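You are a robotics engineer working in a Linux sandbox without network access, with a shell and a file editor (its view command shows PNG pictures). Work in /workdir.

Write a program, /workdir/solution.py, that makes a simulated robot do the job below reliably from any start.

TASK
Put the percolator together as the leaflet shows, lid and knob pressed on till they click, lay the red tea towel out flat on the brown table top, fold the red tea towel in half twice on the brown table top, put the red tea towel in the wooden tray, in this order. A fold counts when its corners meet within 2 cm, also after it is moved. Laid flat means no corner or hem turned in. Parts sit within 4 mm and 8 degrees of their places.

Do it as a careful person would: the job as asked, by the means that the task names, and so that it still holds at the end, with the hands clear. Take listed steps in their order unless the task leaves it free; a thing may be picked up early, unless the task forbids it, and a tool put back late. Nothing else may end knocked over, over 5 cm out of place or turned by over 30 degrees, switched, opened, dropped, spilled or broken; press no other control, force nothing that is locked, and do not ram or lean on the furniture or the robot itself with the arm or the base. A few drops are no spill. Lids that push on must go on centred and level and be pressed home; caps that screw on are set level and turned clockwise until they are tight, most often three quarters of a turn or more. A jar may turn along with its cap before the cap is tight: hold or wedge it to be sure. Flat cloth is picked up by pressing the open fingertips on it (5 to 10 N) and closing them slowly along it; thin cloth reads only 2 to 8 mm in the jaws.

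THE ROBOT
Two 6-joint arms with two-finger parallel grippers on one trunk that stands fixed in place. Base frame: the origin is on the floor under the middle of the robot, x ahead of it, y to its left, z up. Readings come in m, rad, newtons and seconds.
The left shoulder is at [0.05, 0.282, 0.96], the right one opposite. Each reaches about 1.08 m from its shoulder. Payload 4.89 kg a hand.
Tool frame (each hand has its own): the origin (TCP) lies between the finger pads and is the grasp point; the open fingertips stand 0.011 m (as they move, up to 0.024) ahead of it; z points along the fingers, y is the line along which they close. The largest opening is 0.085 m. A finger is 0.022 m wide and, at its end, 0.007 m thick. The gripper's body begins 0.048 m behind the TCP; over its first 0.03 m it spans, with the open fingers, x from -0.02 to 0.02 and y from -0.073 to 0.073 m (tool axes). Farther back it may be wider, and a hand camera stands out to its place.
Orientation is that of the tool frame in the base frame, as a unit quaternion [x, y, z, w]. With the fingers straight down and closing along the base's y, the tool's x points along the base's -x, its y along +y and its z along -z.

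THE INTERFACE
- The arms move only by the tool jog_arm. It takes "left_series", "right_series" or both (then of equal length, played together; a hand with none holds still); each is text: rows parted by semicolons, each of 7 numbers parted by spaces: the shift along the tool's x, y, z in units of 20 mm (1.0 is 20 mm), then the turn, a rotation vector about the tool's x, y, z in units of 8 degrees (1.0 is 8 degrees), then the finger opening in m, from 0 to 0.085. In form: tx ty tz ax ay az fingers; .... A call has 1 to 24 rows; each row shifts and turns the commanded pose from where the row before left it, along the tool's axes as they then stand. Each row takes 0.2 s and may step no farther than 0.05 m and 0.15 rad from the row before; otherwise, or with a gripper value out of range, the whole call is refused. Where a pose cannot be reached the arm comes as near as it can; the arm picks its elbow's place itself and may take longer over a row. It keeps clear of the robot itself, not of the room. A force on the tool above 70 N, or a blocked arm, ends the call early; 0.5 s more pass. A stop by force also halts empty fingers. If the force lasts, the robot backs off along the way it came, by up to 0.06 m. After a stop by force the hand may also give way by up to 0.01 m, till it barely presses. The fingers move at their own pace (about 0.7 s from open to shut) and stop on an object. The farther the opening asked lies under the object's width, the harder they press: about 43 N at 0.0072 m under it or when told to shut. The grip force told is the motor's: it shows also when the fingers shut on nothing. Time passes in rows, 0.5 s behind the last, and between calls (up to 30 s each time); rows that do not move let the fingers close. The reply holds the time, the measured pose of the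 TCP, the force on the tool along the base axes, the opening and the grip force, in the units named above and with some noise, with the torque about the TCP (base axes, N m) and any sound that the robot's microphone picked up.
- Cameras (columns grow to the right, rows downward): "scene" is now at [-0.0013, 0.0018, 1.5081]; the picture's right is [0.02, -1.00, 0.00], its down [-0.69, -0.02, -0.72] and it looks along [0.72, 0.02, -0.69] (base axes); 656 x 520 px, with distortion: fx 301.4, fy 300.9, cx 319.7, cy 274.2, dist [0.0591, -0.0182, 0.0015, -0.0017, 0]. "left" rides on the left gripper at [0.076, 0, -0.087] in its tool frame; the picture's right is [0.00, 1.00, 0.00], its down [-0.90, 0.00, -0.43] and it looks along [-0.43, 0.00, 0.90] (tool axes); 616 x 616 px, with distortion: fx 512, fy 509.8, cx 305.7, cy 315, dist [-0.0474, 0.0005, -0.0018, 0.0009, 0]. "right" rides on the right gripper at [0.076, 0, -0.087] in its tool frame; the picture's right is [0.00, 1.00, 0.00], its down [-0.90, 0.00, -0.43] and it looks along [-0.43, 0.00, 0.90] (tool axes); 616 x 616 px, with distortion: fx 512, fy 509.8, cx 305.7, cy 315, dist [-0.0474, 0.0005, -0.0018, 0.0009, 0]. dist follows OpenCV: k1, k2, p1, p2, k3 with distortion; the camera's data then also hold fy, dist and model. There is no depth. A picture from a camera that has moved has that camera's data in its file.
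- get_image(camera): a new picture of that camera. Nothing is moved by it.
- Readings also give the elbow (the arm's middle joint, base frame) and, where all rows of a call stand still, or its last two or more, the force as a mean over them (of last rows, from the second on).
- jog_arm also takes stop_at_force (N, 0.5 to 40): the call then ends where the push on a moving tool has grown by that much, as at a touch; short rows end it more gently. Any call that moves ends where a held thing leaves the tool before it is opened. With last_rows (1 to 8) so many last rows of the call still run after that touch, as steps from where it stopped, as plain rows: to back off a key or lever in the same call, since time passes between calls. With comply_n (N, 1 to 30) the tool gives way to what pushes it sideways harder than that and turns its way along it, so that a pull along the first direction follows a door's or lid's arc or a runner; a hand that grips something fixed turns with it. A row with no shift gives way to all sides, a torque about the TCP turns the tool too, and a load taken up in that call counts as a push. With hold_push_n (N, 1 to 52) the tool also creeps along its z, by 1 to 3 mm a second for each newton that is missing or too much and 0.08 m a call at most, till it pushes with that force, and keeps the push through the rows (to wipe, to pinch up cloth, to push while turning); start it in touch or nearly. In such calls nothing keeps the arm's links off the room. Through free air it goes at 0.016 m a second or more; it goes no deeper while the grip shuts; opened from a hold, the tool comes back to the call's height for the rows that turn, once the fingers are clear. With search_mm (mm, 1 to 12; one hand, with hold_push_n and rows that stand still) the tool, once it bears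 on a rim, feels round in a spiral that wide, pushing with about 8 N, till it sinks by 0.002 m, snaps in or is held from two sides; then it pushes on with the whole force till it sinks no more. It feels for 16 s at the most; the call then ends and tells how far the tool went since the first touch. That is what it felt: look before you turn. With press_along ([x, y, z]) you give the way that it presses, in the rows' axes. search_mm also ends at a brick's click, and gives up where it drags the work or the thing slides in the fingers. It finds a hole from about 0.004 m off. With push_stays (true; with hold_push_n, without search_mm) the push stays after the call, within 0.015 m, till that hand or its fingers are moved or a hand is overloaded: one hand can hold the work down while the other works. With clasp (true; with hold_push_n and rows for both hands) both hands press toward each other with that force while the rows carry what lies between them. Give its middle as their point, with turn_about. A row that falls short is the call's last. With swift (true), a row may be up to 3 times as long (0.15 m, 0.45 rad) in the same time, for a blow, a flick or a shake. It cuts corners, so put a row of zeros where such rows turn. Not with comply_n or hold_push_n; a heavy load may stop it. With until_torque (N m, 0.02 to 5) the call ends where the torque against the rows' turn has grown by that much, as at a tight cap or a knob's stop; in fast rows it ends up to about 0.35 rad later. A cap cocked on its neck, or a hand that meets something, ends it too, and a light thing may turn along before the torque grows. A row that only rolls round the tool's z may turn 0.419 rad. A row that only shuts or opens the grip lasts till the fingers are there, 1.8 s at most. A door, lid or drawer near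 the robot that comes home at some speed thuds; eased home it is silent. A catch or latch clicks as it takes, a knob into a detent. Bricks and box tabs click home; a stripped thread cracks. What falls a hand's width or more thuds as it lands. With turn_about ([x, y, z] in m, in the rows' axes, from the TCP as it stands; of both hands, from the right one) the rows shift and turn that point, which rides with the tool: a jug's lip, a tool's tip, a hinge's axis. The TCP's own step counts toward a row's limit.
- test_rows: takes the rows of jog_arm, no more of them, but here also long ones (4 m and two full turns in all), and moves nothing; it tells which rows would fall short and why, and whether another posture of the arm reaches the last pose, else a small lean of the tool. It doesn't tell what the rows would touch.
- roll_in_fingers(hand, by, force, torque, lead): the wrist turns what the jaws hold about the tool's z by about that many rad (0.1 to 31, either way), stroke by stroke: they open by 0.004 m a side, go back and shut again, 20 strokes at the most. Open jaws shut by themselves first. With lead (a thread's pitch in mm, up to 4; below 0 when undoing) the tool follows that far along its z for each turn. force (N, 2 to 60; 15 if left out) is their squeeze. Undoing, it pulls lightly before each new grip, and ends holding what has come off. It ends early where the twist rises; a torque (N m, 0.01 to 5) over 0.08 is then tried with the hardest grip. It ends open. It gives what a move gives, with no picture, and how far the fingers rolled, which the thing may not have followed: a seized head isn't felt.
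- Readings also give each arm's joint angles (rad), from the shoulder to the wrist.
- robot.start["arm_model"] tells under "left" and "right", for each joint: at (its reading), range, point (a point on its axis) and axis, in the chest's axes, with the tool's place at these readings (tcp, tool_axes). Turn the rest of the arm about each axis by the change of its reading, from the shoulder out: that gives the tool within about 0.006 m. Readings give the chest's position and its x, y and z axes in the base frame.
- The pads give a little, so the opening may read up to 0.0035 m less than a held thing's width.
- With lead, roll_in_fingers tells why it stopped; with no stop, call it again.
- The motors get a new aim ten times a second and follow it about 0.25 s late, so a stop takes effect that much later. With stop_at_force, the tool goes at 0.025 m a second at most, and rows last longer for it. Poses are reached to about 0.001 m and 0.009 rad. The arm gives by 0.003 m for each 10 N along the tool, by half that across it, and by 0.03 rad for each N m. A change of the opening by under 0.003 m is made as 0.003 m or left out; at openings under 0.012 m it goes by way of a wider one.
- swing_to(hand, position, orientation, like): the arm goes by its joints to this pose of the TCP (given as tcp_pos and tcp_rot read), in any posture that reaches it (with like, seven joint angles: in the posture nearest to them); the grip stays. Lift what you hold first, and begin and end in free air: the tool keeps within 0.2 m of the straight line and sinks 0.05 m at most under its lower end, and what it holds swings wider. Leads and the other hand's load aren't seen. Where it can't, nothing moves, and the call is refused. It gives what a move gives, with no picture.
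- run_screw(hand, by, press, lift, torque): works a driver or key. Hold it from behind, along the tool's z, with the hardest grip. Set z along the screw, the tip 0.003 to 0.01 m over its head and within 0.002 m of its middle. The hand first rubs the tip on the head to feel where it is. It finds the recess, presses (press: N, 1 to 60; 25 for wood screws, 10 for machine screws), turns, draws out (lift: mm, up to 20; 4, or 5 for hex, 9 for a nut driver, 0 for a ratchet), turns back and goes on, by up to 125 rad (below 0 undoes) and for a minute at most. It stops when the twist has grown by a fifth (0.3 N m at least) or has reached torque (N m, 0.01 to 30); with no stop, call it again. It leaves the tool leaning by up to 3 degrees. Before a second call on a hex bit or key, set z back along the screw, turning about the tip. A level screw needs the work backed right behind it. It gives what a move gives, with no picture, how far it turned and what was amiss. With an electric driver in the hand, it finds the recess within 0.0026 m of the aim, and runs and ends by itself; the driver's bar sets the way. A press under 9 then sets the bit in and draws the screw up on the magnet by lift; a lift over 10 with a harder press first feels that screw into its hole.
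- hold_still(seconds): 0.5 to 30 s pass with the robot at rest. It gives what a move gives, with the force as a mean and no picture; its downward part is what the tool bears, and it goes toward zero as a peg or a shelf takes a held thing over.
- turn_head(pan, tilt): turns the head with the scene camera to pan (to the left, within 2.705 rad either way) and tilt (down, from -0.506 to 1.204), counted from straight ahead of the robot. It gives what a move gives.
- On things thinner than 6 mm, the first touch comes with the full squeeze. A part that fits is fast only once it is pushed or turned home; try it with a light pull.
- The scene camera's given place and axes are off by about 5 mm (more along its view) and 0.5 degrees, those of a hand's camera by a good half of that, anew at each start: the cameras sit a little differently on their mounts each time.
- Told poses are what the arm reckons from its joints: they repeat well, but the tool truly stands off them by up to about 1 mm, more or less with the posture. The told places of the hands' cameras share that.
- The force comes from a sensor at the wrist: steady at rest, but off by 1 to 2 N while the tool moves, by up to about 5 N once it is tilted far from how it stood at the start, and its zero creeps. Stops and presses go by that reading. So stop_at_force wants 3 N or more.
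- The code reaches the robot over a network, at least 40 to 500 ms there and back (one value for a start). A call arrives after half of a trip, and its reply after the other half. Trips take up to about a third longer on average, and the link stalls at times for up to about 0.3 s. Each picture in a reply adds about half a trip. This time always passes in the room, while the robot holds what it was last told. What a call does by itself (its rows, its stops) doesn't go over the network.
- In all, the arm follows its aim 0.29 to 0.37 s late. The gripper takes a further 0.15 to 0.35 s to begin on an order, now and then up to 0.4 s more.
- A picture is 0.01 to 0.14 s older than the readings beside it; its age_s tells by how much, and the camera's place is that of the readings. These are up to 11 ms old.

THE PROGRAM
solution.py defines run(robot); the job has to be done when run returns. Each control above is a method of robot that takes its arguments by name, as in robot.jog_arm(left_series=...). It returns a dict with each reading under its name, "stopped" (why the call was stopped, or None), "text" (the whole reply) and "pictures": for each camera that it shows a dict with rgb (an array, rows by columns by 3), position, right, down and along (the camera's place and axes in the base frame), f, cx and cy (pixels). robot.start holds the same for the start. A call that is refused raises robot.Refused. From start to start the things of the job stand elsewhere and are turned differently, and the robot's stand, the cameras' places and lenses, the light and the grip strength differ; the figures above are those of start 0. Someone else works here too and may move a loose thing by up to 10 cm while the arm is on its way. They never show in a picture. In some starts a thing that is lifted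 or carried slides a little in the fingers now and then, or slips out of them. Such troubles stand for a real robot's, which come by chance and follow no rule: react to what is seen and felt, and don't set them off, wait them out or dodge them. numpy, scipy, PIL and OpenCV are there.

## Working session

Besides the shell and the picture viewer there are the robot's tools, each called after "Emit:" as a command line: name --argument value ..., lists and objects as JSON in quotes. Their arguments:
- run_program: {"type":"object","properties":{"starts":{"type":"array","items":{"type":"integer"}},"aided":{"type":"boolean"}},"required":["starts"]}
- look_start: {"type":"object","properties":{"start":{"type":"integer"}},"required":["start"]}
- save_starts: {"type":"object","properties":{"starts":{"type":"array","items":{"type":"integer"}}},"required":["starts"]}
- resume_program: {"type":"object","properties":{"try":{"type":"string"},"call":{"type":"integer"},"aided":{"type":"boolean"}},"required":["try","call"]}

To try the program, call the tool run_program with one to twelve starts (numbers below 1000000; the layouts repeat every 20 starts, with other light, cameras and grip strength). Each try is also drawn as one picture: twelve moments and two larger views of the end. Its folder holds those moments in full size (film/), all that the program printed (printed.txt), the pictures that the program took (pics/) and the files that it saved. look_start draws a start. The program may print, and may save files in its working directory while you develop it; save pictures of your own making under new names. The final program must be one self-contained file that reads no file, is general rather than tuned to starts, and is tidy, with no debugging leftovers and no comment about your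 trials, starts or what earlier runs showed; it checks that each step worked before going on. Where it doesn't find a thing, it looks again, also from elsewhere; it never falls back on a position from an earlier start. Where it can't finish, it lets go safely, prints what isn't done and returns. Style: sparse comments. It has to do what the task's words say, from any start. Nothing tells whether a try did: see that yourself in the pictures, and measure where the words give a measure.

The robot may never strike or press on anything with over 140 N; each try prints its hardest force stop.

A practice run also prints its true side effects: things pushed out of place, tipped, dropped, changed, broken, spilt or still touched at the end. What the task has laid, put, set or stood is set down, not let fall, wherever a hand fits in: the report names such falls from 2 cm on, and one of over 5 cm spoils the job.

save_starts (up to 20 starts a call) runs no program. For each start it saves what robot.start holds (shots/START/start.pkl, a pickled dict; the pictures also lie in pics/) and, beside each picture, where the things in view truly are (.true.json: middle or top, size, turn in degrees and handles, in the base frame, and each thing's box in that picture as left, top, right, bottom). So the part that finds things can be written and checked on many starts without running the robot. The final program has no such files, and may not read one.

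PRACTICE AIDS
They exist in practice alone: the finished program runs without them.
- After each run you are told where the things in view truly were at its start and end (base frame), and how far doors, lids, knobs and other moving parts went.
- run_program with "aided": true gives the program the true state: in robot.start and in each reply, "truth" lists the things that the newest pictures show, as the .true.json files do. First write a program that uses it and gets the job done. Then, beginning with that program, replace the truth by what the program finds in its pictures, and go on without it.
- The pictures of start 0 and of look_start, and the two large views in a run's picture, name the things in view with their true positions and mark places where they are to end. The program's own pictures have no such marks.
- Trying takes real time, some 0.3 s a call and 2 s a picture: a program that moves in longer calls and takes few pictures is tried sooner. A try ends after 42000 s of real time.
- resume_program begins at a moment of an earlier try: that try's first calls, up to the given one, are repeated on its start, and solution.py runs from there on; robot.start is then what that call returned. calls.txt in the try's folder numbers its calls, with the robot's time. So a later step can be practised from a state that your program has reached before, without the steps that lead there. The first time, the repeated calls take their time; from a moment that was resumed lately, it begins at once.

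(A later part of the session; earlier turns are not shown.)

```bash
cd /workdir; cat src/f_cloth.py src/g_towel.py
```

```text
# Seeing the towel and the tray

PLAN_AT, PLAN_SIZE = np.array([FRONT + 0.008, -0.55]), (600, 1350)
TRAY = 0.29, 0.22
Tip = namedtuple("Tip", "at edges angle score")
Sight = namedtuple("Sight", "mask seen whole centre tips views")
Oblong = namedtuple("Oblong", "centre along length width")


def on_plan(pixels):
    return np.asarray(pixels, float)[..., ::-1] * 0.001 + PLAN_AT


def on_plan_box(lo, hi):
    return tuple(slice(*np.clip((np.array([a, b]) - origin) * 1000, 0, None).astype(int)) for a, b, origin in zip(lo, hi, PLAN_AT))


def plan_of(view, height=0.0):
    """The picture as seen from straight above, a pixel to the millimetre, and where it shows anything."""
    rows, columns = np.mgrid[0:PLAN_SIZE[0]:5, 0:PLAN_SIZE[1]:5] + 2
    uv = view.project(np.dstack([on_plan(np.dstack([columns, rows])), np.full(rows.shape, TABLE + height)]))
    uv = cv2.resize(uv.astype(np.float32), PLAN_SIZE[::-1])
    return cv2.remap(view.rgb, uv, None, cv2.INTER_LINEAR), cv2.remap(view.mask, uv, None, cv2.INTER_NEAREST) > 0


def disk(radius):
    return cv2.getStructuringElement(cv2.MORPH_ELLIPSE, (2 * radius + 1, 2 * radius + 1))


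def opened(mask, radius):
    return cv2.morphologyEx(mask.astype(np.uint8), cv2.MORPH_OPEN, disk(radius))


def contour(mask):
    return max(cv2.findContours(mask.astype(np.uint8), cv2.RETR_EXTERNAL, cv2.CHAIN_APPROX_NONE)[0], key=cv2.contourArea)


def filled(mask):
    return cv2.drawContours(np.zeros(mask.shape, np.uint8), [contour(mask)], 0, 1, -1) > 0


def against_wood(rgb, seen):
    """Redness, yellowness and lightness over those of the table top, and where that shows."""
    layers = np.array(chroma(rgb))
    wood = seen & (layers[1] - 0.3 * layers[0] > np.percentile((layers[1] - 0.3 * layers[0])[seen], 50))
    for _ in range(3):
        red, yellow, light = layers - np.median(layers[:, wood][:, ::7], 1)[:, None, None]
        wood = seen & (np.abs(yellow - 0.3 * red) < 0.12) & (np.abs(red) < 0.17)
    return red, yellow, light, wood


def cloth_mask(rgb, seen):
    """The towel's red checks, and the pale stripes and hems beside them."""
    red, yellow, light, wood = against_wood(rgb, seen)
    hue = yellow - 0.3 * red
    checks = opened(seen & (red > 0.2) & (hue < -0.15) & (light > -0.6), 2)
    if checks.sum() < 600:
        return np.zeros_like(seen), red
    near = cv2.distanceTransform(1 - checks, cv2.DIST_L2, 3) < 28
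    weight = np.where(near, 0.05, 1).astype(np.float32) * wood

    def spread(image):
        return cv2.resize(cv2.GaussianBlur(cv2.resize(image, None, fx=0.125, fy=0.125, interpolation=cv2.INTER_AREA), (0, 0), 4), PLAN_SIZE[::-1])

    cut = 0.55 * np.median(hue[checks > 0]) + 0.45 * spread(hue * weight) / (spread(weight) + 1e-6)
    mask = opened(seen & near & (hue < cut) & (red > -0.62) & ((light > -0.25) | (red > -0.1)), 1)
    count, labels = cv2.connectedComponents(cv2.morphologyEx(mask, cv2.MORPH_CLOSE, disk(2)))
    votes = np.bincount(labels[checks > 0], minlength=count)[1:]
    return (filled(labels == votes.argmax() + 1) if count > 1 else np.zeros_like(seen)), red


def outline(mask):
    """Points a millimetre apart round the mask, in pixels."""
    c = ndi.gaussian_filter1d(contour(mask)[:, 0].astype(float), 1.2, axis=0, mode="wrap")
    c = np.vstack([c, c[:1]])
    t = np.r_[0, np.cumsum(norm(np.diff(c, axis=0)))]
    return np.stack([np.interp(np.arange(0, t[-1]), t, c[:, i]) for i in (0, 1)], 1)


def find_tips(mask, seen, redness):
    """The outline's sharp points, scored by how much they look like a corner of the weave."""
    c = outline(mask)
    before, after = unit(c - np.roll(c, 12, 0)), unit(np.roll(c, -12, 0) - c)
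    bend = np.degrees(np.arctan2(np.sign(cross(c, np.roll(c, -1, 0)).sum()) * cross(before, after), (before * after).sum(1)))
    slope = cv2.Sobel(redness, cv2.CV_32F, 1, 0, ksize=5) + 1j * cv2.Sobel(redness, cv2.CV_32F, 0, 1, ksize=5)
    inner = np.argwhere(cv2.erode(mask.astype(np.uint8), disk(4)))
    room = cv2.distanceTransform(seen.astype(np.uint8), cv2.DIST_L2, 3)
    tips = []
    for i in np.flatnonzero((bend > 40) & (bend == ndi.maximum_filter1d(bend, 21, mode="wrap"))):
        sides = [c[(i + way * np.arange(5, 30)) % len(c)] for way in (1, -1)]
        middles = [side.mean(0) for side in sides]
        fits = [np.linalg.svd(side - middle, full_matrices=False) for side, middle in zip(sides, middles)]
        edges = [vt[0] * np.sign(vt[0] @ (middle - c[i])) for (_, _, vt), middle in zip(fits, middles)]
        angle = np.degrees(np.arccos(np.clip(edges[0] @ edges[1], -1, 1)))
        if not 15 < angle < 140 or room[int(c[i, 1]), int(c[i, 0])] < 8:
            continue
        point = middles[0] + edges[0] * cross(middles[1] - middles[0], edges[1]) / cross(*edges)
        blunt, wavy = norm(point - c[i]), max(s[1] for _, s, _ in fits) / 5
        g = slope[tuple(inner[norm(inner - c[i, ::-1]) < 48].T)]
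        weave = (np.abs(g) ** 2 * np.exp(4j * np.angle(g))).sum() / ((np.abs(g) ** 2).sum() + 1e-9)
        square = min((weave * np.exp(-4j * np.arctan2(e[1], e[0]))).real for e in edges)
        score = square - abs(angle - 90) / 40 - max(0, wavy - 0.3) / 2 - max(0, blunt - 2.5) / 8
        tips.append(Tip(on_plan(point if blunt < 6 else c[i]), [e[::-1] for e in edges], angle, score))
    return sorted(tips, key=lambda tip: -tip.score)


def see_towel(views):
    """What these views together show of the towel, or None."""
    mask, seen, redness = np.ones(PLAN_SIZE, bool), np.zeros(PLAN_SIZE, bool), np.zeros(PLAN_SIZE, np.float32)
    for view in views:
        rgb, shown = plan_of(view)
        cloth, red = cloth_mask(rgb, shown)
        mask &= cloth | ~shown
        seen |= shown
        redness[shown] = red[shown]
    mask = opened(mask & seen, 1)
    if mask.sum() < 1000:
        return None
    mask = filled(mask)
    whole = not (cv2.dilate(mask.astype(np.uint8), disk(3)) & ~seen).any()
    seen[0] = False
    return Sight(mask, seen, whole, on_plan(np.argwhere(mask).mean(0)[::-1]), find_tips(mask, seen, redness), views)


def oblong(mask):
    a, b, c, _ = on_plan(cv2.boxPoints(cv2.minAreaRect(contour(mask))))
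    long, short = sorted((b - a, c - b), key=norm, reverse=True)
    return Oblong((a + c) / 2, unit(long), norm(long), norm(short))


def corners_of(shape, margin=0.0):
    along, across = shape.along * (shape.length / 2 + margin), left_of(shape.along) * (shape.width / 2 + margin)
    return shape.centre + np.array([along + across, along - across, -along - across, across - along])


def has_moved(sight, view, spot):
    """Whether the towel's outline round this spot is no longer where it was seen."""
    rgb, shown = plan_of(view)
    near = on_plan_box(spot - 0.07, spot + 0.07)
    red, yellow, _ = chroma(rgb[near])
    was, both = sight.mask[near].astype(np.uint8), (shown & sight.seen)[near]
    hue = cv2.blur(yellow - 0.3 * red, (5, 5))
    inside, outside = hue[both & (cv2.erode(was, disk(12)) > 0)], hue[both & (cv2.dilate(was, disk(12)) == 0)]
    if min(len(inside), len(outside)) < 300:
        return False
    cut = (np.percentile(inside, 30) + np.percentile(outside, 70)) / 2
    wrong = max((inside > cut).mean(), (outside < cut).mean())
    log("moved?", round(wrong, 2), round(np.median(inside), 2), round(np.median(outside), 2), len(inside), len(outside))
    return wrong > 0.4


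def midline(mask):
    """The near and the far end of the line that halves the towel, square to the two sides that it crosses."""
    shape = oblong(mask)
    along = max((shape.along, -shape.along, left_of(shape.along), -left_of(shape.along)), key=lambda v: v[0])
    points = on_plan(np.argwhere(mask)[:, ::-1])
    centre = points.mean(0)
    u, v = (points - centre) @ along, (points - centre) @ left_of(along)
    inner, middle = np.abs(v) < v.max() - 0.02, u[np.abs(v) < 0.025]
    along = unit(along - np.polyfit(v[inner], u[inner], 1)[0] * left_of(along))
    return [centre + along * (middle.mean() + side * len(middle) * 1e-6 / 0.05 / 2) for side in (-1, 1)]


def hem_heights(sight):
    """How high the cloth lies just inside its near and far hems, from the two views."""
    heights, costs = np.arange(-0.004, 0.022, 0.001), []
    depth = cv2.distanceTransform(sight.mask.astype(np.uint8), cv2.DIST_L2, 3)
    strips = [np.argwhere((np.abs(depth - inset) < 3) & (np.abs(np.arange(PLAN_SIZE[1]) * 0.001 + PLAN_AT[1] - sight.centre[1]) < 0.1))
              for inset in (9, 80)]
    points = [on_plan(strip[:, ::-1]) for strip in strips]
    groups = [points[0][points[0][:, 0] < sight.centre[0]], points[0][points[0][:, 0] > sight.centre[0]], points[1]]
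    reds = [chroma(view.rgb)[0] for view in sight.views]
    for group in groups:
        places = np.stack([np.c_[group, np.full(len(group), TABLE + h)] for h in heights])
        a, b = (sample(red, view.project(places)) for red, view in zip(reds, sight.views))
        costs.append((a - b).var(1))
    return heights[np.argmin(costs, 1)]


def lies_flat(sight):
    shape = oblong(sight.mask)
    fill = sight.mask.sum() * 1e-6 / shape.length / shape.width
    if not (sight.whole and shape.length > 0.335 and shape.width > 0.23 and fill > 0.88 and sight.tips):
        log("flat? no", shape, fill)
        return False
    tips = [min(sight.tips, key=lambda tip: norm(tip.at - corner)) for corner in corners_of(shape)]
    corners = np.array([tip.at for tip in tips])
    sides = norm(corners - np.roll(corners, 1, 0))
    log("flat?", shape, fill, sides, norm(corners - corners_of(shape)), [round(t.angle) for t in tips], hem_heights(sight))
    return (fill > 0.925 and norm(corners - corners_of(shape)).max() < 0.025 and np.abs(sides[:2] - sides[2:]).max() < 0.018
            and max(abs(tip.angle - 90) for tip in tips) < 22)


def is_folded(sight, length, width):
    """Whether the outline is a clean oblong of the size that the fold should leave."""
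    shape = oblong(sight.mask)
    extra = np.array([shape.length - length, shape.width - width])
    fill = sight.mask.sum() * 1e-6 / shape.length / shape.width
    log("folded?", extra * 1000, fill)
    return sight.whole and -0.022 < extra.min() and extra.max() < 0.018 and fill > 0.87


def see_tray(view):
    """The place where a tray's outline best covers the pale wood in the picture, or None."""
    rgb, seen = plan_of(view, 0.02)
    red, yellow, light, _ = against_wood(rgb, seen)
    pale = np.clip((light - 0.2) * 8, -1, 1) * seen
    pale = cv2.resize(np.where((yellow - 0.3 * red > -0.14) & (red < 0.05), pale, np.minimum(pale, 0)).astype(np.float32),
                      None, fx=1 / 3, fy=1 / 3, interpolation=cv2.INTER_AREA)
    offsets = (np.dstack(np.mgrid[-70:71, -70:71])) * 0.003
    best, tray = 0.3, None
    for along in toward(np.arange(-90, 90, 3)):
        outside = np.maximum(np.abs(offsets @ along) - TRAY[0] / 2, np.abs(offsets @ left_of(along)) - TRAY[1] / 2)
        rim = np.where(np.abs(outside) < 0.025, -np.sign(outside), 0.2 * (outside < 0)).astype(np.float32)
        score = cv2.filter2D(pale, -1, rim / np.abs(rim).sum(), borderType=cv2.BORDER_CONSTANT)
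        _, top, _, pixel = cv2.minMaxLoc(score)
        if top > best:
            best, tray = top, Oblong(on_plan(np.array(pixel) * 3 + 1), along, *TRAY)
    log("tray", tray, best)
    return tray


# Handling cloth

SPAN, INSET, FLAP = 0.044, 0.013, 0.045
# spot: where the jaws shut; sweep: how far they travel to it while they shut; R: the tool's axes; span: the opening before;
# rise: how much higher the inner finger stands than the outer one, which travels
Pinch = namedtuple("Pinch", "spot sweep R span rise")


    """The towel has to be looked at anew."""


def flat3(xy):
    return np.r_[xy[:2], 0.0]


def facing(camera_side, lean=0.0):
    """Fingers down with the camera toward this side, leaning by lean away from it."""
    return tool(heading(-np.asarray(camera_side)), lean)


def on_tips(xy, R, height, width=0.0):
    """The TCP's place for the fingertips at this place and height over the table."""
    return at(xy - R[:2, 2] * tip_ahead(width), height + tip_drop(R, width))


def trailing(R, way, degrees):
    """The tool tipped so that its fingertips lag behind on this way."""
    return turn(flat3(left_of(way)), degrees) @ R


def shutting(pinch, share, height):
    """The tool's pose when this share of the pinch is made."""
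    tilt = np.arcsin(np.clip(pinch.rise / (pinch.span * (1 - share) + 0.01), -0.35, 0.35))
    R = trailing(pinch.R, -pinch.sweep, np.degrees(tilt))
    return on_tips(pinch.spot - pinch.sweep * (1 - share), R, height, pinch.span * (1 - share)), R


class ClothHands:
    def __init__(self, rig, posts):
        self.rig, self.hands, self.posts = rig, (rig.left, rig.right), posts
        self.tray, self.centre, self.holders = None, np.array([0.88, 0.1]), []

    @property
    def free(self):
        return [hand for hand in self.hands if hand not in self.holders]

    def fly(self, goals):
        """Takes the free hands to their poses from above; one that has none gets out of the way."""
        routes = {}
        for hand in self.free:
            pos, R, width = goals.get(hand) or (at((0.6, 0.45 * hand.side), 0.36), tool(), OPEN)
            height = 0.22 if min(pos[1], hand.pos[1]) < self.posts[0][1] + 0.2 else 0.12
            routes[hand] = [hand.leaning(at(hand.pos, max(hand.pos[2] - TABLE, height)), hand.R),
                            (*hand.leaning(at(pos, max(pos[2] - TABLE, height)), R), width), (pos, R)]
        if routes and not self.rig.glide(routes):
            for hand in self.free:
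                hand.move((hand.pos + [-0.02, 0.08 * hand.side, 0.05],), hand.leaning(at((0.62, 0.4 * hand.side), 0.3), tool()))
            raise Again("the way was blocked")

    def overlook(self, centre):
        x = np.clip(centre[0] - 0.075, 0.66, 0.72)
        R = tool(0, np.clip(np.degrees(np.arctan((centre[0] - 0.075 - x) / 0.47)), 0, 25))
        y = np.clip(centre[1], -0.15, 0.25)
        self.fly({hand: (*hand.leaning(at((x, y + 0.13 * hand.side), 0.38), R), OPEN) for hand in self.free})
        return [hand.look() for hand in self.free]

    def survey(self):
        for retry in (self.centre, (0.78, 0.0), (0.95, 0.1), (0.85, 0.35), (0.8, -0.2)):
            sight = see_towel(self.overlook(retry))
            if sight and not sight.whole and not self.holders:
                sight = see_towel(self.overlook(sight.centre))
            if sight:
                self.centre = sight.centre
                log("sight", sight.whole, sight.centre, [(t.at.round(3).tolist(), round(t.angle), round(t.score, 2)) for t in sight.tips], TRUTH("red tea towel"))
                return sight
        raise Trouble("the towel was not found")

    def find_tray(self):
        """Notes where the tray stands; gives the view of it."""
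        guess = self.tray or see_tray(self.rig.scene())
        for x, y in ([guess.centre] if guess else []) + [(0.87, 0.42), (0.87, 0.62), (0.87, 0.25)]:
            self.fly({self.rig.left: (at((min(x - 0.1, 0.76), y), 0.36), tool(0, 8), OPEN)})
            view = self.rig.left.look()
            self.tray = see_tray(view)
            if self.tray:
                return view
        raise Trouble("the tray was not found")

    def rim(self):
        corners = corners_of(self.tray)
        return np.vstack([np.linspace(a, b, 30) for a, b in zip(corners, np.roll(corners, 1, 0))])

    def room(self, depth=1.0):
        """The span of y in which the hands are clear of the percolator and of the tray, up to this x."""
        rim = self.rim()
        return self.posts[0][1] + 0.16, min(rim[rim[:, 0] < depth, 1].min(initial=1) - 0.03, 0.3)

    def obstacles(self):
        return self.posts + [(*p, 0.002, 0.03) for p in self.rim()]

    def fits(self, hand, pinch):
        posts = self.obstacles() + [(*pinch.spot, 5, -0.006)]
        first, last = shutting(pinch, 0, 0), shutting(pinch, 1, 0)
        return (min(pinch.spot[0], (pinch.spot - 2 * pinch.sweep)[0]) > FRONT + 0.016
                and min(clearance(*first, pinch.span, posts), clearance(*last, 0, posts)) > 0.003
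                and hand.reaches((first[0] + UP * 0.1, first[1]), first, last))

    def aim(self, hand, spot, sweep, sides, span=SPAN, rise=0.0, leans=(0, 10, -10, 20, -20, 30, -30)):
        """A pinch there that the hand can make, with its camera toward one of these sides."""
        options = (Pinch(spot, sweep, facing(side, lean), span, rise) for lean in leans for side in sides)
        return next((pinch for pinch in options if self.fits(hand, pinch)), None)

    def level(self, pinches):
        """Rocks the open jaws on the cloth, to feel how much higher it lies under the inner finger."""
        def rock(rises):
            rows = {}
            for hand, p in pinches.items():
                pos, R = shutting(p._replace(rise=rises[hand]), 0, 0)
                spin = Rot.from_matrix(hand.R.T @ R).as_rotvec()
                rows[hand] = [(hand.pos + flat3(pos - hand.pos) * s, hand.R @ Rot.from_rotvec(spin * s).as_matrix(), p.span)
                              for s in np.minimum(np.arange(1, 10) / 3, 1)]
            self.rig.play(rows, hold_push_n=7)
            return {hand: hand.pos[2] + 0.0001 * hand.force[2] - tip_drop(hand.R, p.span) for hand, p in pinches.items()}

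        outer, inner = rock({hand: 0.006 + p.rise for hand, p in pinches.items()}), rock(dict.fromkeys(pinches, -0.005))
        rises = {hand: np.clip(inner[hand] - outer[hand], -0.005, 0.006 + p.rise) for hand, p in pinches.items()}
        log("level", [round(r * 1000, 1) for r in rises.values()], [round((z - TABLE) * 1000, 1) for z in outer.values()])
        rock(rises)
        return {hand: p._replace(rise=rises[hand]) for hand, p in pinches.items()}

    def shut(self, pinches, push, start):
        """Presses the fingertips on the cloth and shuts them along it; the fingers follow their orders two rows after the arm."""
        rows = {}
        for hand, p in pinches.items():
            first = np.clip(1 - hand.width / p.span, 0, 1)
            shares = np.r_[[first] * start, np.linspace(first, 1, 10)[1:], 1, 1, 1]
            lift = UP * (hand.pos - shutting(p, first, -0.002 * first)[0])[2]
            poses = [shutting(p, made, -0.002 * made) for made in shares]
            rows[hand] = [(pos + lift, R, p.span * (1 - asked)) for (pos, R), asked in zip(poses, shares[2:])]
        return self.rig.play(rows, hold_push_n=push)

    def come_down(self, pinches, sight):
        """Brings the open fingertips down to the cloth, if it still lies as it was seen."""
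        self.fly({hand: (*shutting(p, 0, 0.07), p.span) for hand, p in pinches.items()})
        if any(has_moved(sight, hand.look(), p.spot) for hand, p in pinches.items()):
            raise Again("the towel was moved")
        self.rig.glide({hand: [shutting(p, 0, 0.007)] for hand, p in pinches.items()}, speed=0.07)

    def pinch(self, pinches, sight, push=7):
        """Pinches the cloth up; True if each of these hands holds it."""
        self.come_down(pinches, sight)
        SHOT("over", pinches)
        if any(p.sweep.any() for p in pinches.values()):
            pinches = self.level(pinches)
        for start in (8, 4, 4):
            if self.shut(pinches, push, start):
                break
        SHOT("shut", pinches)
        self.rig.glide({hand: [(hand.pos + UP * (0.006 + 0.0005 * push), None, 0)] for hand in pinches}, speed=0.05)
        SHOT("lifted", pinches)
        self.holders += [hand for hand in pinches if hand.width > 0.0006]
        return all(hand in self.holders for hand in pinches)

    def carry(self, routes, **options):
        """Moves the hands that hold the towel, and makes sure that they still do."""
        arrived = self.rig.glide(routes, **options)
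        held = [hand for hand in self.holders if hand.width > 0.0006]
        if held != self.holders:
            self.holders = held
            raise Again("the towel slipped")
        return arrived

    def hang(self, ends, upright, way, run, height, lean):
        """Lifts the towel and wheels it round to where a lay along this way begins."""
        axes = {hand: trailing(upright[hand], way, lean) for hand in ends}
        first, last = np.array([hand.pos for hand in ends]), np.array([on_tips(end - way * run, axes[hand], height) for hand, end in ends.items()])
        before, after = first - first.mean(0), last - last.mean(0)
        spin = (heading(after[0]) - heading(before[0]) + 180) % 360 - 180
        routes = {hand: [(hand.pos + UP * 0.04,)] for hand in ends}
        for s, risen in ((0.2, 0.6), (0.45, 1), (0.7, 1), (1, 1)):
            places = (1 - s) * (first.mean(0) + before @ turn(UP, spin * s).T) + s * (last.mean(0) + after @ turn(UP, spin * (s - 1)).T)
            places[:, 2] = first[:, 2] + (last - first)[:, 2] * risen
            for i, hand in enumerate(ends):
                R = axes_of((1 - s) * hand.angles(first[i], hand.R) + s * hand.angles(last[i], axes[hand]))
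                routes[hand].append(hand.leaning(places[i], R))
        if not self.carry(routes, speed=0.15):
            raise Again("the way was blocked")
        self.rig.wait()
        SCENE("hung", ends)

    def stretch(self):
        """Draws the hands apart till the cloth is taut; gives their distance."""
        left, right = self.hands
        spare = (0.45 - norm(left.pos - right.pos)) / 2
        self.carry({hand: [(hand.pos + Y * hand.side * spare,)] for hand in self.hands}, speed=0.01, ease=0, stop_at_force=4)
        log("taut", norm(left.pos - right.pos), left.force, right.force)
        return norm(left.pos - right.pos)

    def sweep(self, ends, upright, way, steps, speed=0.12):
        """Leads the hands along the way to their ends; a step is (distance before the end, height, lean)."""
        def pose(hand, back, height, lean):
            R = trailing(upright[hand], way, lean)
            return on_tips(ends[hand] - way * back, R, height), R

        if not self.carry({hand: [pose(hand, *step) for step in steps] for hand in ends}, speed=speed):
            raise Again("the way was blocked")

    def let_go(self, hands, side=None, width=0.035):
        """Opens the jaws, toward this side alone if one is given, and draws the hands back."""
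        if hands:
            SHOT("down", hands)
            aside = {hand: 0 * UP if side is None else hand.R[:, 1] * np.sign(hand.R[:2, 1] @ side) * width / 2 for hand in hands}
            self.rig.play({hand: [(hand.pos + aside[hand] * s, hand.R, width * s) for s in (0.25, 0.5, 0.75, 1, 1, 1)] for hand in hands})
            self.holders = [hand for hand in self.holders if hand not in hands]
            SHOT("opened", hands)
            self.rig.glide({hand: [(hand.pos - 0.055 * hand.R[:, 2],)] for hand in hands}, speed=0.07)

    def stroke_off(self, ends, upright, way):
        """Lets go of a hem with the outer fingers pressed on it, and strokes it out along the way."""
        steps = [(0, -20, 0)] * 3 + [(0.001 * i, lean, 0) for i, lean in enumerate((-13, -6, 0, 6, 12), 1)]
        steps += [(0.005 + FLAP * s, 12, SPAN * min(1, 2 * s)) for s in np.linspace(0, 1, 13)[1:]]
        rows = {hand: [] for hand in ends}
        for hand, end in ends.items():
            for on, lean, width in steps:
                R = trailing(upright[hand], way, lean)
                rows[hand].append((on_tips(end + way * (on - width / 2) + Y[:2] * hand.side * 0.06 * on, R, 0.004, width), R, width))
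        SHOT("down", ends)
        self.holders = []
        self.rig.play(rows, hold_push_n=4)
        SHOT("smoothed", ends)
        self.rig.glide({hand: [(hand.pos + UP * 0.04,)] for hand in ends}, speed=0.06)
```

```bash
cd /workdir; cat src/h_job.py; cat dev/dbg.py dev/r2.py; cat res.py lg.sh tp.py lib.py
```

```text
# Spreading, folding and putting away the towel

AWAY, BACK, LEFT, RIGHT = X[:2], -X[:2], Y[:2], -Y[:2]
OVERHANG = 0.034


def sidelong(tips, roll=0.0):
    """The pose with the shut fingertips there, pointing ahead, one over the other unless they are rolled to the right."""
    R = tool(0, 76, 90 - roll)
    return tips - R[:, 2] * tip_ahead(0), R


class Towel(ClothHands):
    def __init__(self, rig, posts):
        super().__init__(rig, posts)
        self.hem_side, self.doubted, self.length, self.width = {}, [], 0, 0

    def at_corner(self, hand, tip, other):
        """A pinch across that hem of the corner which runs most nearly toward the other place."""
        for hem in sorted(tip.edges, key=lambda edge: edge @ (tip.at - other)):
            inward = left_of(hem) * np.sign(left_of(hem) @ (tip.edges[0] + tip.edges[1]))
            along = 0.02 + 0.04 / np.tan(np.radians(np.clip(tip.angle, 45, 90)))
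            pinch = self.aim(hand, tip.at + along * hem + (INSET + SPAN) * inward, SPAN / 2 * inward, (-hem, hem))
            if pinch:
                self.hem_side[hand] = np.sign(pinch.R[:2, 0] @ hem)
                return pinch

    def worth(self, tip):
        return tip.score - 0.5 * sum(norm(tip.at - place) < 0.06 for place in self.doubted)

    def take(self, pinches, sight):
        if not self.pinch(pinches, sight, 10):
            self.doubted += [p.spot - 2 * p.sweep for hand, p in pinches.items() if hand not in self.holders]
            self.let_go([hand for hand in pinches if len(pinches) == 2 or hand not in self.holders])
            raise Again("the pinch took nothing")

    def trail(self):
        """Hangs the towel from one hand and draws it down to that hand's side, so that the farthest corner trails."""
        hand = self.holders[0]
        lo, hi = self.room(0.85)
        first, last = (max(lo, -0.25), min(hi - 0.01, 0.2))[::hand.side]
        self.fly({})
        rise, top = (hand.leaning(at(xy, height), tool()) for xy, height in (((0.78, (hand.pos[1] + first) / 2), 0.34), ((0.76, first), 0.49)))
        self.carry({hand: [(hand.pos + UP * 0.06,), rise, top]})
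        self.rig.wait()
        SCENE("hung", [hand])
        self.carry({hand: [hand.leaning(at((0.765, first + 0.12 * (last - first)), 0.42), tool()),
                           (at((0.75, last - 0.04 * hand.side), 0.08), tool()), (at((0.745, last), 0.045),)]}, speed=0.15)
        self.centre, self.doubted = np.array([0.77, (first + last) / 2]), []

    def drag(self, sight):
        """Takes the heap where it lies thick and hangs it out."""
        depth = cv2.distanceTransform(sight.mask.astype(np.uint8), cv2.DIST_L2, 3)
        spots = on_plan(np.argwhere(depth > min(0.6 * depth.max(), 28))[::60, ::-1])
        for spot in sorted(spots, key=lambda p: 0.2 * sum(norm(p - q) < 0.04 for q in self.doubted) - norm(p - sight.centre)):
            for hand in sorted(self.hands, key=lambda h: -h.side * spot[1]):
                p = self.aim(hand, spot, np.zeros(2), [-toward(hand.bearing(spot))], 0.06)
                if p:
                    self.doubted.append(spot)
                    self.fly({hand: (on_tips(spot, p.R, 0.07, p.span), p.R, p.span)})
                    hand.feel(on_tips(spot, p.R, 0, p.span), force=6)
                    hand.grip(0)
                    SHOT("heap", [hand])
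                    if hand.width > 0.0006:
                        self.holders = [hand]
                        self.trail()
                    return self.let_go([hand])
        raise Trouble("the towel is out of reach")

    def hang_wide(self, x, way, run, height, lean):
        """Hangs the towel taut between the hands; gives the ends and the tools' axes for its lay, and its span."""
        lo, hi = self.room()
        middle, gap = min(max(0, lo + 0.2), hi - 0.2), min(norm(self.rig.left.pos - self.rig.right.pos) - 0.01, 0.32)
        upright = {hand: facing((0, -hand.side * self.hem_side[hand])) for hand in self.hands}
        self.hang({hand: np.array([x, middle + hand.side * gap / 2]) for hand in self.hands}, upright, way, run, height, lean)
        gap = self.stretch()
        self.centre = np.array([0.77, middle])
        return {hand: np.array([x, middle + hand.side * min(gap, 0.4) / 2]) for hand in self.hands}, upright, gap

    def lay_away(self):
        """Lays the towel away from the robot, so that the free corners come to lie near it."""
        ends, upright, gap = self.hang_wide(0.88, AWAY, 0.225, 0.29, 0)
        if gap < 0.25:
            self.let_go(self.holders[:1])
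            return self.trail()
        for hand, end in ends.items():
            R = trailing(upright[hand], AWAY, -20)
            while abs(end[1]) > 0.1 and clearance(on_tips(end, R, 0.02), R, 0.035, self.obstacles()) < 0.012:
                end[1] -= 0.005 * hand.side
        self.sweep(ends, upright, AWAY, [(0.215, 0.23, 15), (0.045, 0.05, 0), (0, 0.02, -20)])
        patch = on_plan_box((0.69, ends[self.rig.right][1] + 0.01), (0.82, ends[self.rig.left][1] - 0.01))
        covered = cloth_mask(*plan_of(self.rig.scene()))[0][patch].mean()
        log("covered", covered)
        self.doubted = [end + AWAY * 0.03 for end in ends.values()]
        self.let_go(self.holders[:2 if covered > 0.92 else 1], AWAY)

    def lay_flat(self):
        ends, upright, _ = self.hang_wide(0.7, BACK, 0.24, 0.26, 30)
        self.sweep(ends, upright, BACK, [(0.22, 0.225, 30), (0.03, 0.045, 0), (0, 0.028, -20)])
        self.sweep(ends, upright, BACK, [(0, 0.004, -20)], 0.05)
        self.stroke_off(ends, upright, BACK)
        self.doubted = [end + BACK * 0.05 for end in ends.values()]

    def take_pair(self, sight):
        """Takes two corners and lays the towel anew; False if no such pair shows."""
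        options = []
        for a in sight.tips:
            for b in sight.tips:
                line = a.at - b.at
                if line[1] > 0.6 * norm(line) and 0.3 < norm(line) < 0.5:
                    hem = min(max(-edge @ unit(line) for edge in a.edges), max(edge @ unit(line) for edge in b.edges)) > 0.9
                    least = min(self.worth(a), self.worth(b)) + 0.5 * hem
                    near_hem = hem and cross(line, sight.centre - b.at) < -0.09 * norm(line)
                    options += [(least + 0.2 * near_hem, a, b, near_hem)] * int(least > 0.1)
        for _, a, b, near_hem in sorted(options, key=lambda o: -o[0]):
            pinches = {hand: self.at_corner(hand, tip, other.at) for hand, tip, other in zip(self.hands, (a, b), (b, a))}
            if all(pinches.values()):
                log("== pair", a.at, b.at, near_hem)
                self.take(pinches, sight)
                self.lay_flat() if near_hem else self.lay_away()
                return True
        return False

    def take_first(self, sight):
        for tip in sorted(sight.tips, key=self.worth, reverse=True):
            for hand in sorted(self.hands, key=lambda h: -h.side * tip.at[1]):
                pinch = self.worth(tip) > -0.1 and self.at_corner(hand, tip, tip.at - Y[:2] * hand.side)
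                if pinch:
                    log("== first", tip.at)
                    self.take({hand: pinch}, sight)
                    self.trail()
                    return True
        return False

    def take_second(self, sight):
        """Takes a corner with the free hand, if it can the one at the other end of the long hem."""
        hand, held = self.free[0], self.holders[0].pos[:2]
        tips = [tip for tip in sight.tips if (tip.at - held)[1] * hand.side > 0.2]
        farthest = max([norm(tip.at - held) for tip in tips if tip.score > -0.6] + [norm(place - held) for place in self.doubted], default=0)

        def worth(tip):
            return self.worth(tip) + 0.4 * (0.28 < norm(tip.at - held) < farthest - 0.025) - 0.4 * (norm(tip.at - held) < 0.27)

        for tip in sorted(tips, key=worth, reverse=True):
            pinch = worth(tip) > -0.6 and self.at_corner(hand, tip, held)
            if pinch:
                log("== second", tip.at, norm(tip.at - held), farthest)
                self.take({hand: pinch}, sight)
                self.lay_away()
                return True
        return False

    def recover(self):
        """Brings the towel down if a hand holds it in the air."""
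        if len(self.holders) == 2:
            self.let_go(self.holders[:1])
        if self.holders and self.holders[0].pos[2] > TABLE + 0.07:
            self.trail()

    def spread(self):
        """Takes the towel by one corner after another till it lies flat; gives what shows of it then."""
        for _ in range(16):
            try:
                self.recover()
                sight = self.survey()
                if self.holders:
                    if not self.take_second(sight):
                        self.let_go(self.holders)
                elif lies_flat(sight):
                    return sight
                elif not (self.take_pair(sight) or self.take_first(sight)):
                    self.drag(sight)
            except Again as why:
                log("AGAIN", why)
        raise Trouble("the towel does not lie flat")

    def pinch_up(self, pinches, sight):
        if not all(pinches.values()):
            raise Again("the towel is out of reach")
        for push in (7, 10, 10):
            if self.pinch({hand: p for hand, p in pinches.items() if hand not in self.holders}, sight, push):
                return
        raise Again("the pinch took nothing")

    def fold_across(self, sight):
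        """Lifts the towel by the middles of its long hems and draws the hanging halves up over the table's edge."""
        near, far = midline(sight.mask)
        line, drop = unit(far - near), self.length / 2 - SPAN / 2
        self.pinch_up({hand: self.aim(hand, spot, np.zeros(2), [-line], leans=leans) for hand, spot, leans
                       in zip(self.hands, (near + 0.026 * line, far - 0.026 * line), ([25], [0, 10, 20, 25]))}, sight)
        ridge = np.array([FRONT + 0.025 + drop, min(-0.03, self.room(0.9)[1] - 0.17)])
        ends = {hand: ridge + hand.side * LEFT * (norm(far - near) / 2 - 0.026) for hand in self.hands}
        upright = {hand: turn(UP, -90 - heading(line)) @ hand.R for hand in self.hands}
        self.hang(ends, upright, AWAY, drop + 0.067, drop + 0.035, 15)
        self.sweep(ends, upright, AWAY, [(drop + 0.06, 0.08, 25), (drop - 0.02, 0.035, 25), (0.05, 0.018, 15), (0, 0.008, 10)], 0.1)
        self.let_go(self.hands, AWAY, 0.024)
        self.centre = ridge - AWAY * drop / 2

    def stroke(self, hand, first, last, span, push, **options):
        """Leads the fingertips, pressed on the cloth, from one place and pose to another."""
        (start, R0), (end, R1) = first, last
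        spin = Rot.from_matrix(R1 @ R0.T).as_rotvec()
        shares = np.r_[[0] * 5, np.linspace(0, 1, 4 + int(norm(end - start) / 0.007)), 1]
        axes = Rot.from_rotvec(np.outer(shares, spin)).as_matrix() @ R0
        rows = [(on_tips(start + (end - start) * s, R, 0.007, span), R, span) for s, R in zip(shares, axes)]
        self.rig.play({hand: rows}, hold_push_n=push, **options)
        SHOT("stroked", [hand])

    def bring_to_edge(self, length, width):
        """Checks the fold, then draws the towel along till its hems stand out over the table's edge; gives what shows of it."""
        hand, sight = self.rig.left, self.survey()
        if not is_folded(sight, length, width):
            raise Again("the fold is not true")
        depth = norm(np.subtract(*midline(sight.mask)))
        for _ in range(4):
            near, crease = midline(sight.mask)
            line = unit(crease - near)
            hems = crease - depth * line
            log("edge?", hems, heading(line))
            if abs(hems[0] - FRONT + OVERHANG) < 0.008 and abs(heading(line)) < 3:
                return sight
            first, last = hems + 0.052 * line, np.array([FRONT - OVERHANG + 0.05, np.clip(hems[1], -0.12, 0.02)])
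            try:
                self.come_down({hand: Pinch(first, np.zeros(2), facing(-line), 0.075, 0)}, sight)
                self.stroke(hand, (first, facing(-line)), (last, facing(BACK)), 0.075, 4)
                hand.shift(UP * 0.05, speed=0.08)
                self.centre = sight.centre + last - first
            except Again as why:
                log("AGAIN", why)
            sight = self.survey()
        raise Again("the hems don't come to the edge")

    def take_hems(self, y):
        """Takes all the layers by their faces, where they stand out over the table's edge."""
        hand = self.rig.left
        pos, R = sidelong(at((FRONT - 0.004, y), 0.004))
        self.fly({hand: (pos + [-0.04, 0, 0.06], R, 0.07)})
        hand.move((pos - X * 0.04,), speed=0.1)
        hand.feel(pos)
        SHOT("round", [hand])
        for width in (0.03, 0):
            hand.grip(width)
        SHOT("gripped", [hand])
        self.holders = [hand]
        if hand.width < 0.001:
            raise Again("the hems were missed")

    def fold_lengthwise(self, sight):
        """Lifts the doubled towel by the middles of its hems and of its crease, trails the halves down and strokes them smooth."""
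        (left, right), (near, crease) = self.hands, midline(sight.mask)
        line, drop = unit(crease - near), self.width / 2 - SPAN / 2
        spot = crease - 0.011 * line
        self.take_hems(near[1] + line[1] * (FRONT - 0.015 - near[0]))
        self.pinch_up({right: self.aim(right, spot, np.zeros(2), [-line], leans=[0])}, sight)
        x, gap, crest = FRONT + 0.045, norm(spot - (left.pos + left.R[:, 2] * tip_ahead(0))[:2]), -0.135
        routes = {hand: [(hand.pos + UP * 0.03,)] for hand in self.hands}
        for back, height, lean, roll in ((0.26, drop + 0.03, 15, 0), (0.25, drop + 0.008, 20, 0), (0.14, drop - 0.03, 25, 10),
                                         (0.03, 0.028, 30, 45), (0, 0.008, 25, 75)):
            R = facing(BACK)
            routes[left].append(sidelong(at((x, crest + back - 0.0001 * roll), height + 0.009), roll))
            routes[right].append((on_tips((x + gap, crest + back), trailing(R, RIGHT, lean), height), trailing(R, RIGHT, lean)))
        for part in (slice(2), slice(2, None)):
            if not self.carry({hand: route[part] for hand, route in routes.items()}, speed=0.1):
                raise Again("the way was blocked")
            self.rig.wait()
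            SHOT("trailed", [right])
        self.let_go([right], RIGHT, 0.024)
        R, first = facing(LEFT, 20), np.array([x - 0.004, crest + 0.035])
        self.fly({right: (on_tips(first + LEFT * 0.015, R, 0.06), R, 0)})
        right.move((on_tips(first, R, 0.007),), speed=0.06)
        self.stroke(right, (first, R), (first + LEFT * (drop - 0.065), R), 0, 3, push_stays=True)
        self.let_go([left], width=0.014)
        right.shift(UP * 0.05, speed=0.06)
        self.centre = np.array([x + gap / 2, crest + drop / 2])

    def stow(self, sight):
        """Takes the folded towel by the end where its corners meet and lays it in the tray."""
        hand, drop, aside = self.rig.left, self.length / 2 - 0.03, 0.012
        way = -self.tray.along * np.sign(self.tray.along[0])
        self.take_hems(midline(sight.mask)[0][1] + aside)
        self.carry({hand: [(hand.pos + [0.005, 0, 0.04],), (hand.pos + [0.08, 0, 0.17], trailing(facing(RIGHT), BACK, 50)),
                           (hand.pos + [0.13, 0, drop + 0.06], trailing(facing(RIGHT), BACK, 30))]}, speed=0.1)
        ends, upright = {hand: self.tray.centre + way * (drop / 2 - 0.028) - left_of(way) * aside}, {hand: facing(left_of(way))}
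        self.hang(ends, upright, way, drop + 0.005, drop + 0.06, 30)
        self.sweep(ends, upright, way, [(drop + 0.005, drop + 0.01, 30), (0.5 * drop, 0.6 * drop, 30), (0.03, 0.045, 25), (0, 0.016, 20)], 0.08)
        self.let_go([hand], width=0.025)
        self.centre = self.tray.centre

    def is_stowed(self):
        sight = see_towel([self.find_tray()])
        if sight is None:
            return False
        points = on_plan(np.argwhere(sight.mask)[:, ::-1]) - self.tray.centre
        reach = np.abs(points @ np.array([self.tray.along, left_of(self.tray.along)]).T).max(0)
        log("stowed?", reach, TRUTH("red tea towel"), MEET())
        return is_folded(sight, self.length / 2, self.width / 2) and (reach < np.array(TRAY) / 2).all()

    def put_down(self):
        self.recover()
        self.let_go(self.holders)

    def run(self):
        for _ in range(4):
            try:
                self.put_down()
                self.find_tray()
                sight = self.spread()
                _, _, self.length, self.width = oblong(sight.mask)
                self.fold_across(sight)
                self.fold_lengthwise(self.bring_to_edge(self.width, self.length / 2))
                self.find_tray()
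                self.stow(self.bring_to_edge(self.length / 2, self.width / 2))
                if self.is_stowed():
                    return
            except Again as why:
                log("AGAIN (whole)", why)
        raise Trouble("the towel does not lie folded in the tray")


np.set_printoptions(precision=4, suppress=True, linewidth=200)
_log = open('log.txt', 'w')
_state = {}
def log(*a): print('%5.1f' % _state.get('time', 0), *a, file=_log, flush=True)
_N={'pot':'percolator pot','pump stem':'pump stem','basket':'grounds basket','spreader disc':'spreader disc','lid':'percolator lid','knob':'lid knob'}
def TRUTH(s):
    t=_state.get('truth',{}).get(_N.get(getattr(s,'name',None),s))
    return t and {k:t[k] for k in(('own_corners','lies_open','top_z') if 'own_corners' in t else ('centre','tilt','foot_top_z')) if k in t}
class Spy:
    def __init__(s, robot): s._r=robot; s.start=robot.start; s.Refused=robot.Refused; s.n=0
    def __getattr__(s, k):
        f=getattr(s._r,k)
        def g(**kw):
            r=f(**kw); s.n+=1
            if 'time' in r: _state['time']=r['time']
            for t in r.get('truth') or []: _state.setdefault('truth',{})[t['name']]=t
            if k=='get_image': log('  pic',s.n,kw['camera'])
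            else:
                ex=[l[:160] for l in r['text'].split('\n') if l and not l.startswith(('left_','right_','time','chest','head','left joints','right joints'))]
                if ex: log('  !!',s.n,ex)
            return r
        return g
def SHOT(what, hands):
    for h in hands: h.look()
    log(what, [(h.pos, round(h.width * 1000, 1), h.force.round(0)) for h in hands], TRUTH("red tea towel"), MEET())
def SCENE(what, hands):
    hands=list(hands); hands[0].rig.scene()
    log(what, [(h.pos, round(h.width * 1000, 1)) for h in hands], TRUTH("red tea towel"), MEET())
def MEET():
    t=TRUTH("red tea towel")
    if not t: return ''
    k=np.array(t['own_corners']); d=norm(k[:,None]-k)[np.triu_indices(4,1)]
    return 'MEET %s'%np.sort(d*1000).round().astype(int) if d.min()<0.04 else ''
def run(robot):
    rig=Rig(Spy(robot))
    try:
        pot=Assembly(rig); pot.run(); home=pot.make_room()
        log('STATE',pot.places[POT.name].tolist(),pot.spout)
        towel=Towel(rig,pot.pot_posts()); towel.find_tray(); towel.spread()
    except Trouble as e: print(e)
# res.py RUN devfile : builds solution.py for resume_program (embeds arm model, camera seats, pot and tray)
import sys,re
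exec(open('lib.py').read())
run='runs/'+sys.argv[1]; n=int(run.split('start')[-1])%20
st=pickle.load(open('shots/%d/start.pkl'%n,'rb'))
seats={c:[a.tolist() for a in camera_seat(load(run+'/pics/000_%s.png'%c))] for c in('left','right')}
L=open(run+'/log.txt').read()
pot,spout=re.search(r'STATE (\[.*\]) (\S+)',L).groups()
T=truth(n)['wooden tray inside']
def plain(o):
    if isinstance(o,dict): return {k:plain(v) for k,v in o.items()}
    return o.tolist() if hasattr(o,'tolist') else o
pre='''
_MODEL=%r
_SEATS=%r
def resumed(robot):
    global camera_seat
    spy=Spy(robot); start=dict(robot.hold_still(seconds=0.5)); start['arm_model']=_MODEL; start['pictures']={'left':'left','right':'right'}
    spy.start=start; camera_seat=lambda c:[np.array(a) for a in _SEATS[c]]
    rig=Rig(spy)
    for h in (rig.left,rig.right): h.asked=min(OPEN,h.width) if h.width>0.009 else 0
    pot=Assembly(rig); pot.places[POT.name]=np.array(%s); pot.spout=%s; pot.done=list(PARTS)
    towel=Towel(rig,pot.pot_posts()); towel.tray=Oblong(np.array(%r),toward(%r),*TRAY); towel.centre=np.array([0.77,0.0])
    return rig,pot,towel
'''%(plain(st['arm_model']),seats,pot,spout,T['top'][:2],T['yaw']+90)
src=''.join(open(f).read() for f in sorted(glob.glob('src/[a-y]_*.py')))
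open('solution.py','w').write(src+open('dev/dbg.py').read()+pre+open(sys.argv[2]).read())
#!/bin/bash
# lg.sh run from-pattern
sed -n "/${2:-.}/,\$p" runs/$1/log.txt | grep -v "  pic " | grep -v "force on the tool changed by as much" | sed "s/array//g; s/np.float64//g; s/'own_corners'/K/; s/'lies_open'/open/; s/'top_z'/top/; s/  */ /g; s/0\.\([0-9][0-9][0-9]\)[0-9]*/.\1/g" | cut -c1-${3:-260}
# tp.py run [first pic call no] [scale]: montage of the towel-stage pictures
import sys,glob
from mont import mont
import cv2
run='runs/'+sys.argv[1]; lo=int(sys.argv[2]); hi=int(sys.argv[3]); sc=float(sys.argv[4]) if len(sys.argv)>4 else 0.33
fs=[f for f in sorted(glob.glob(run+'/pics/*.png')) if lo<=int(f.split('/')[-1][:3])<=hi]
mont([cv2.resize(cv2.imread(f),(616,616)) for f in fs],int(1450/(616*sc)),'v/a.png',sc,labels=[f.split('/')[-1][:-4] for f in fs])
import glob,pickle,time,sys,os,json
for f in sorted(glob.glob('/workdir/src/[a-y]_*.py')): exec(compile(open(f).read(),f,'exec'))
def log(*a): pass
from vis import load; from mont import mont; from truthlib import truth
np.set_printoptions(precision=4, suppress=True, linewidth=170)
def dots(im,uv,s,col=(0,0,255),r=1):
    for p in uv.reshape(-1,2): cv2.circle(im,tuple(((p+.5)*s-.5).round().astype(int)),r,col,-1)
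```

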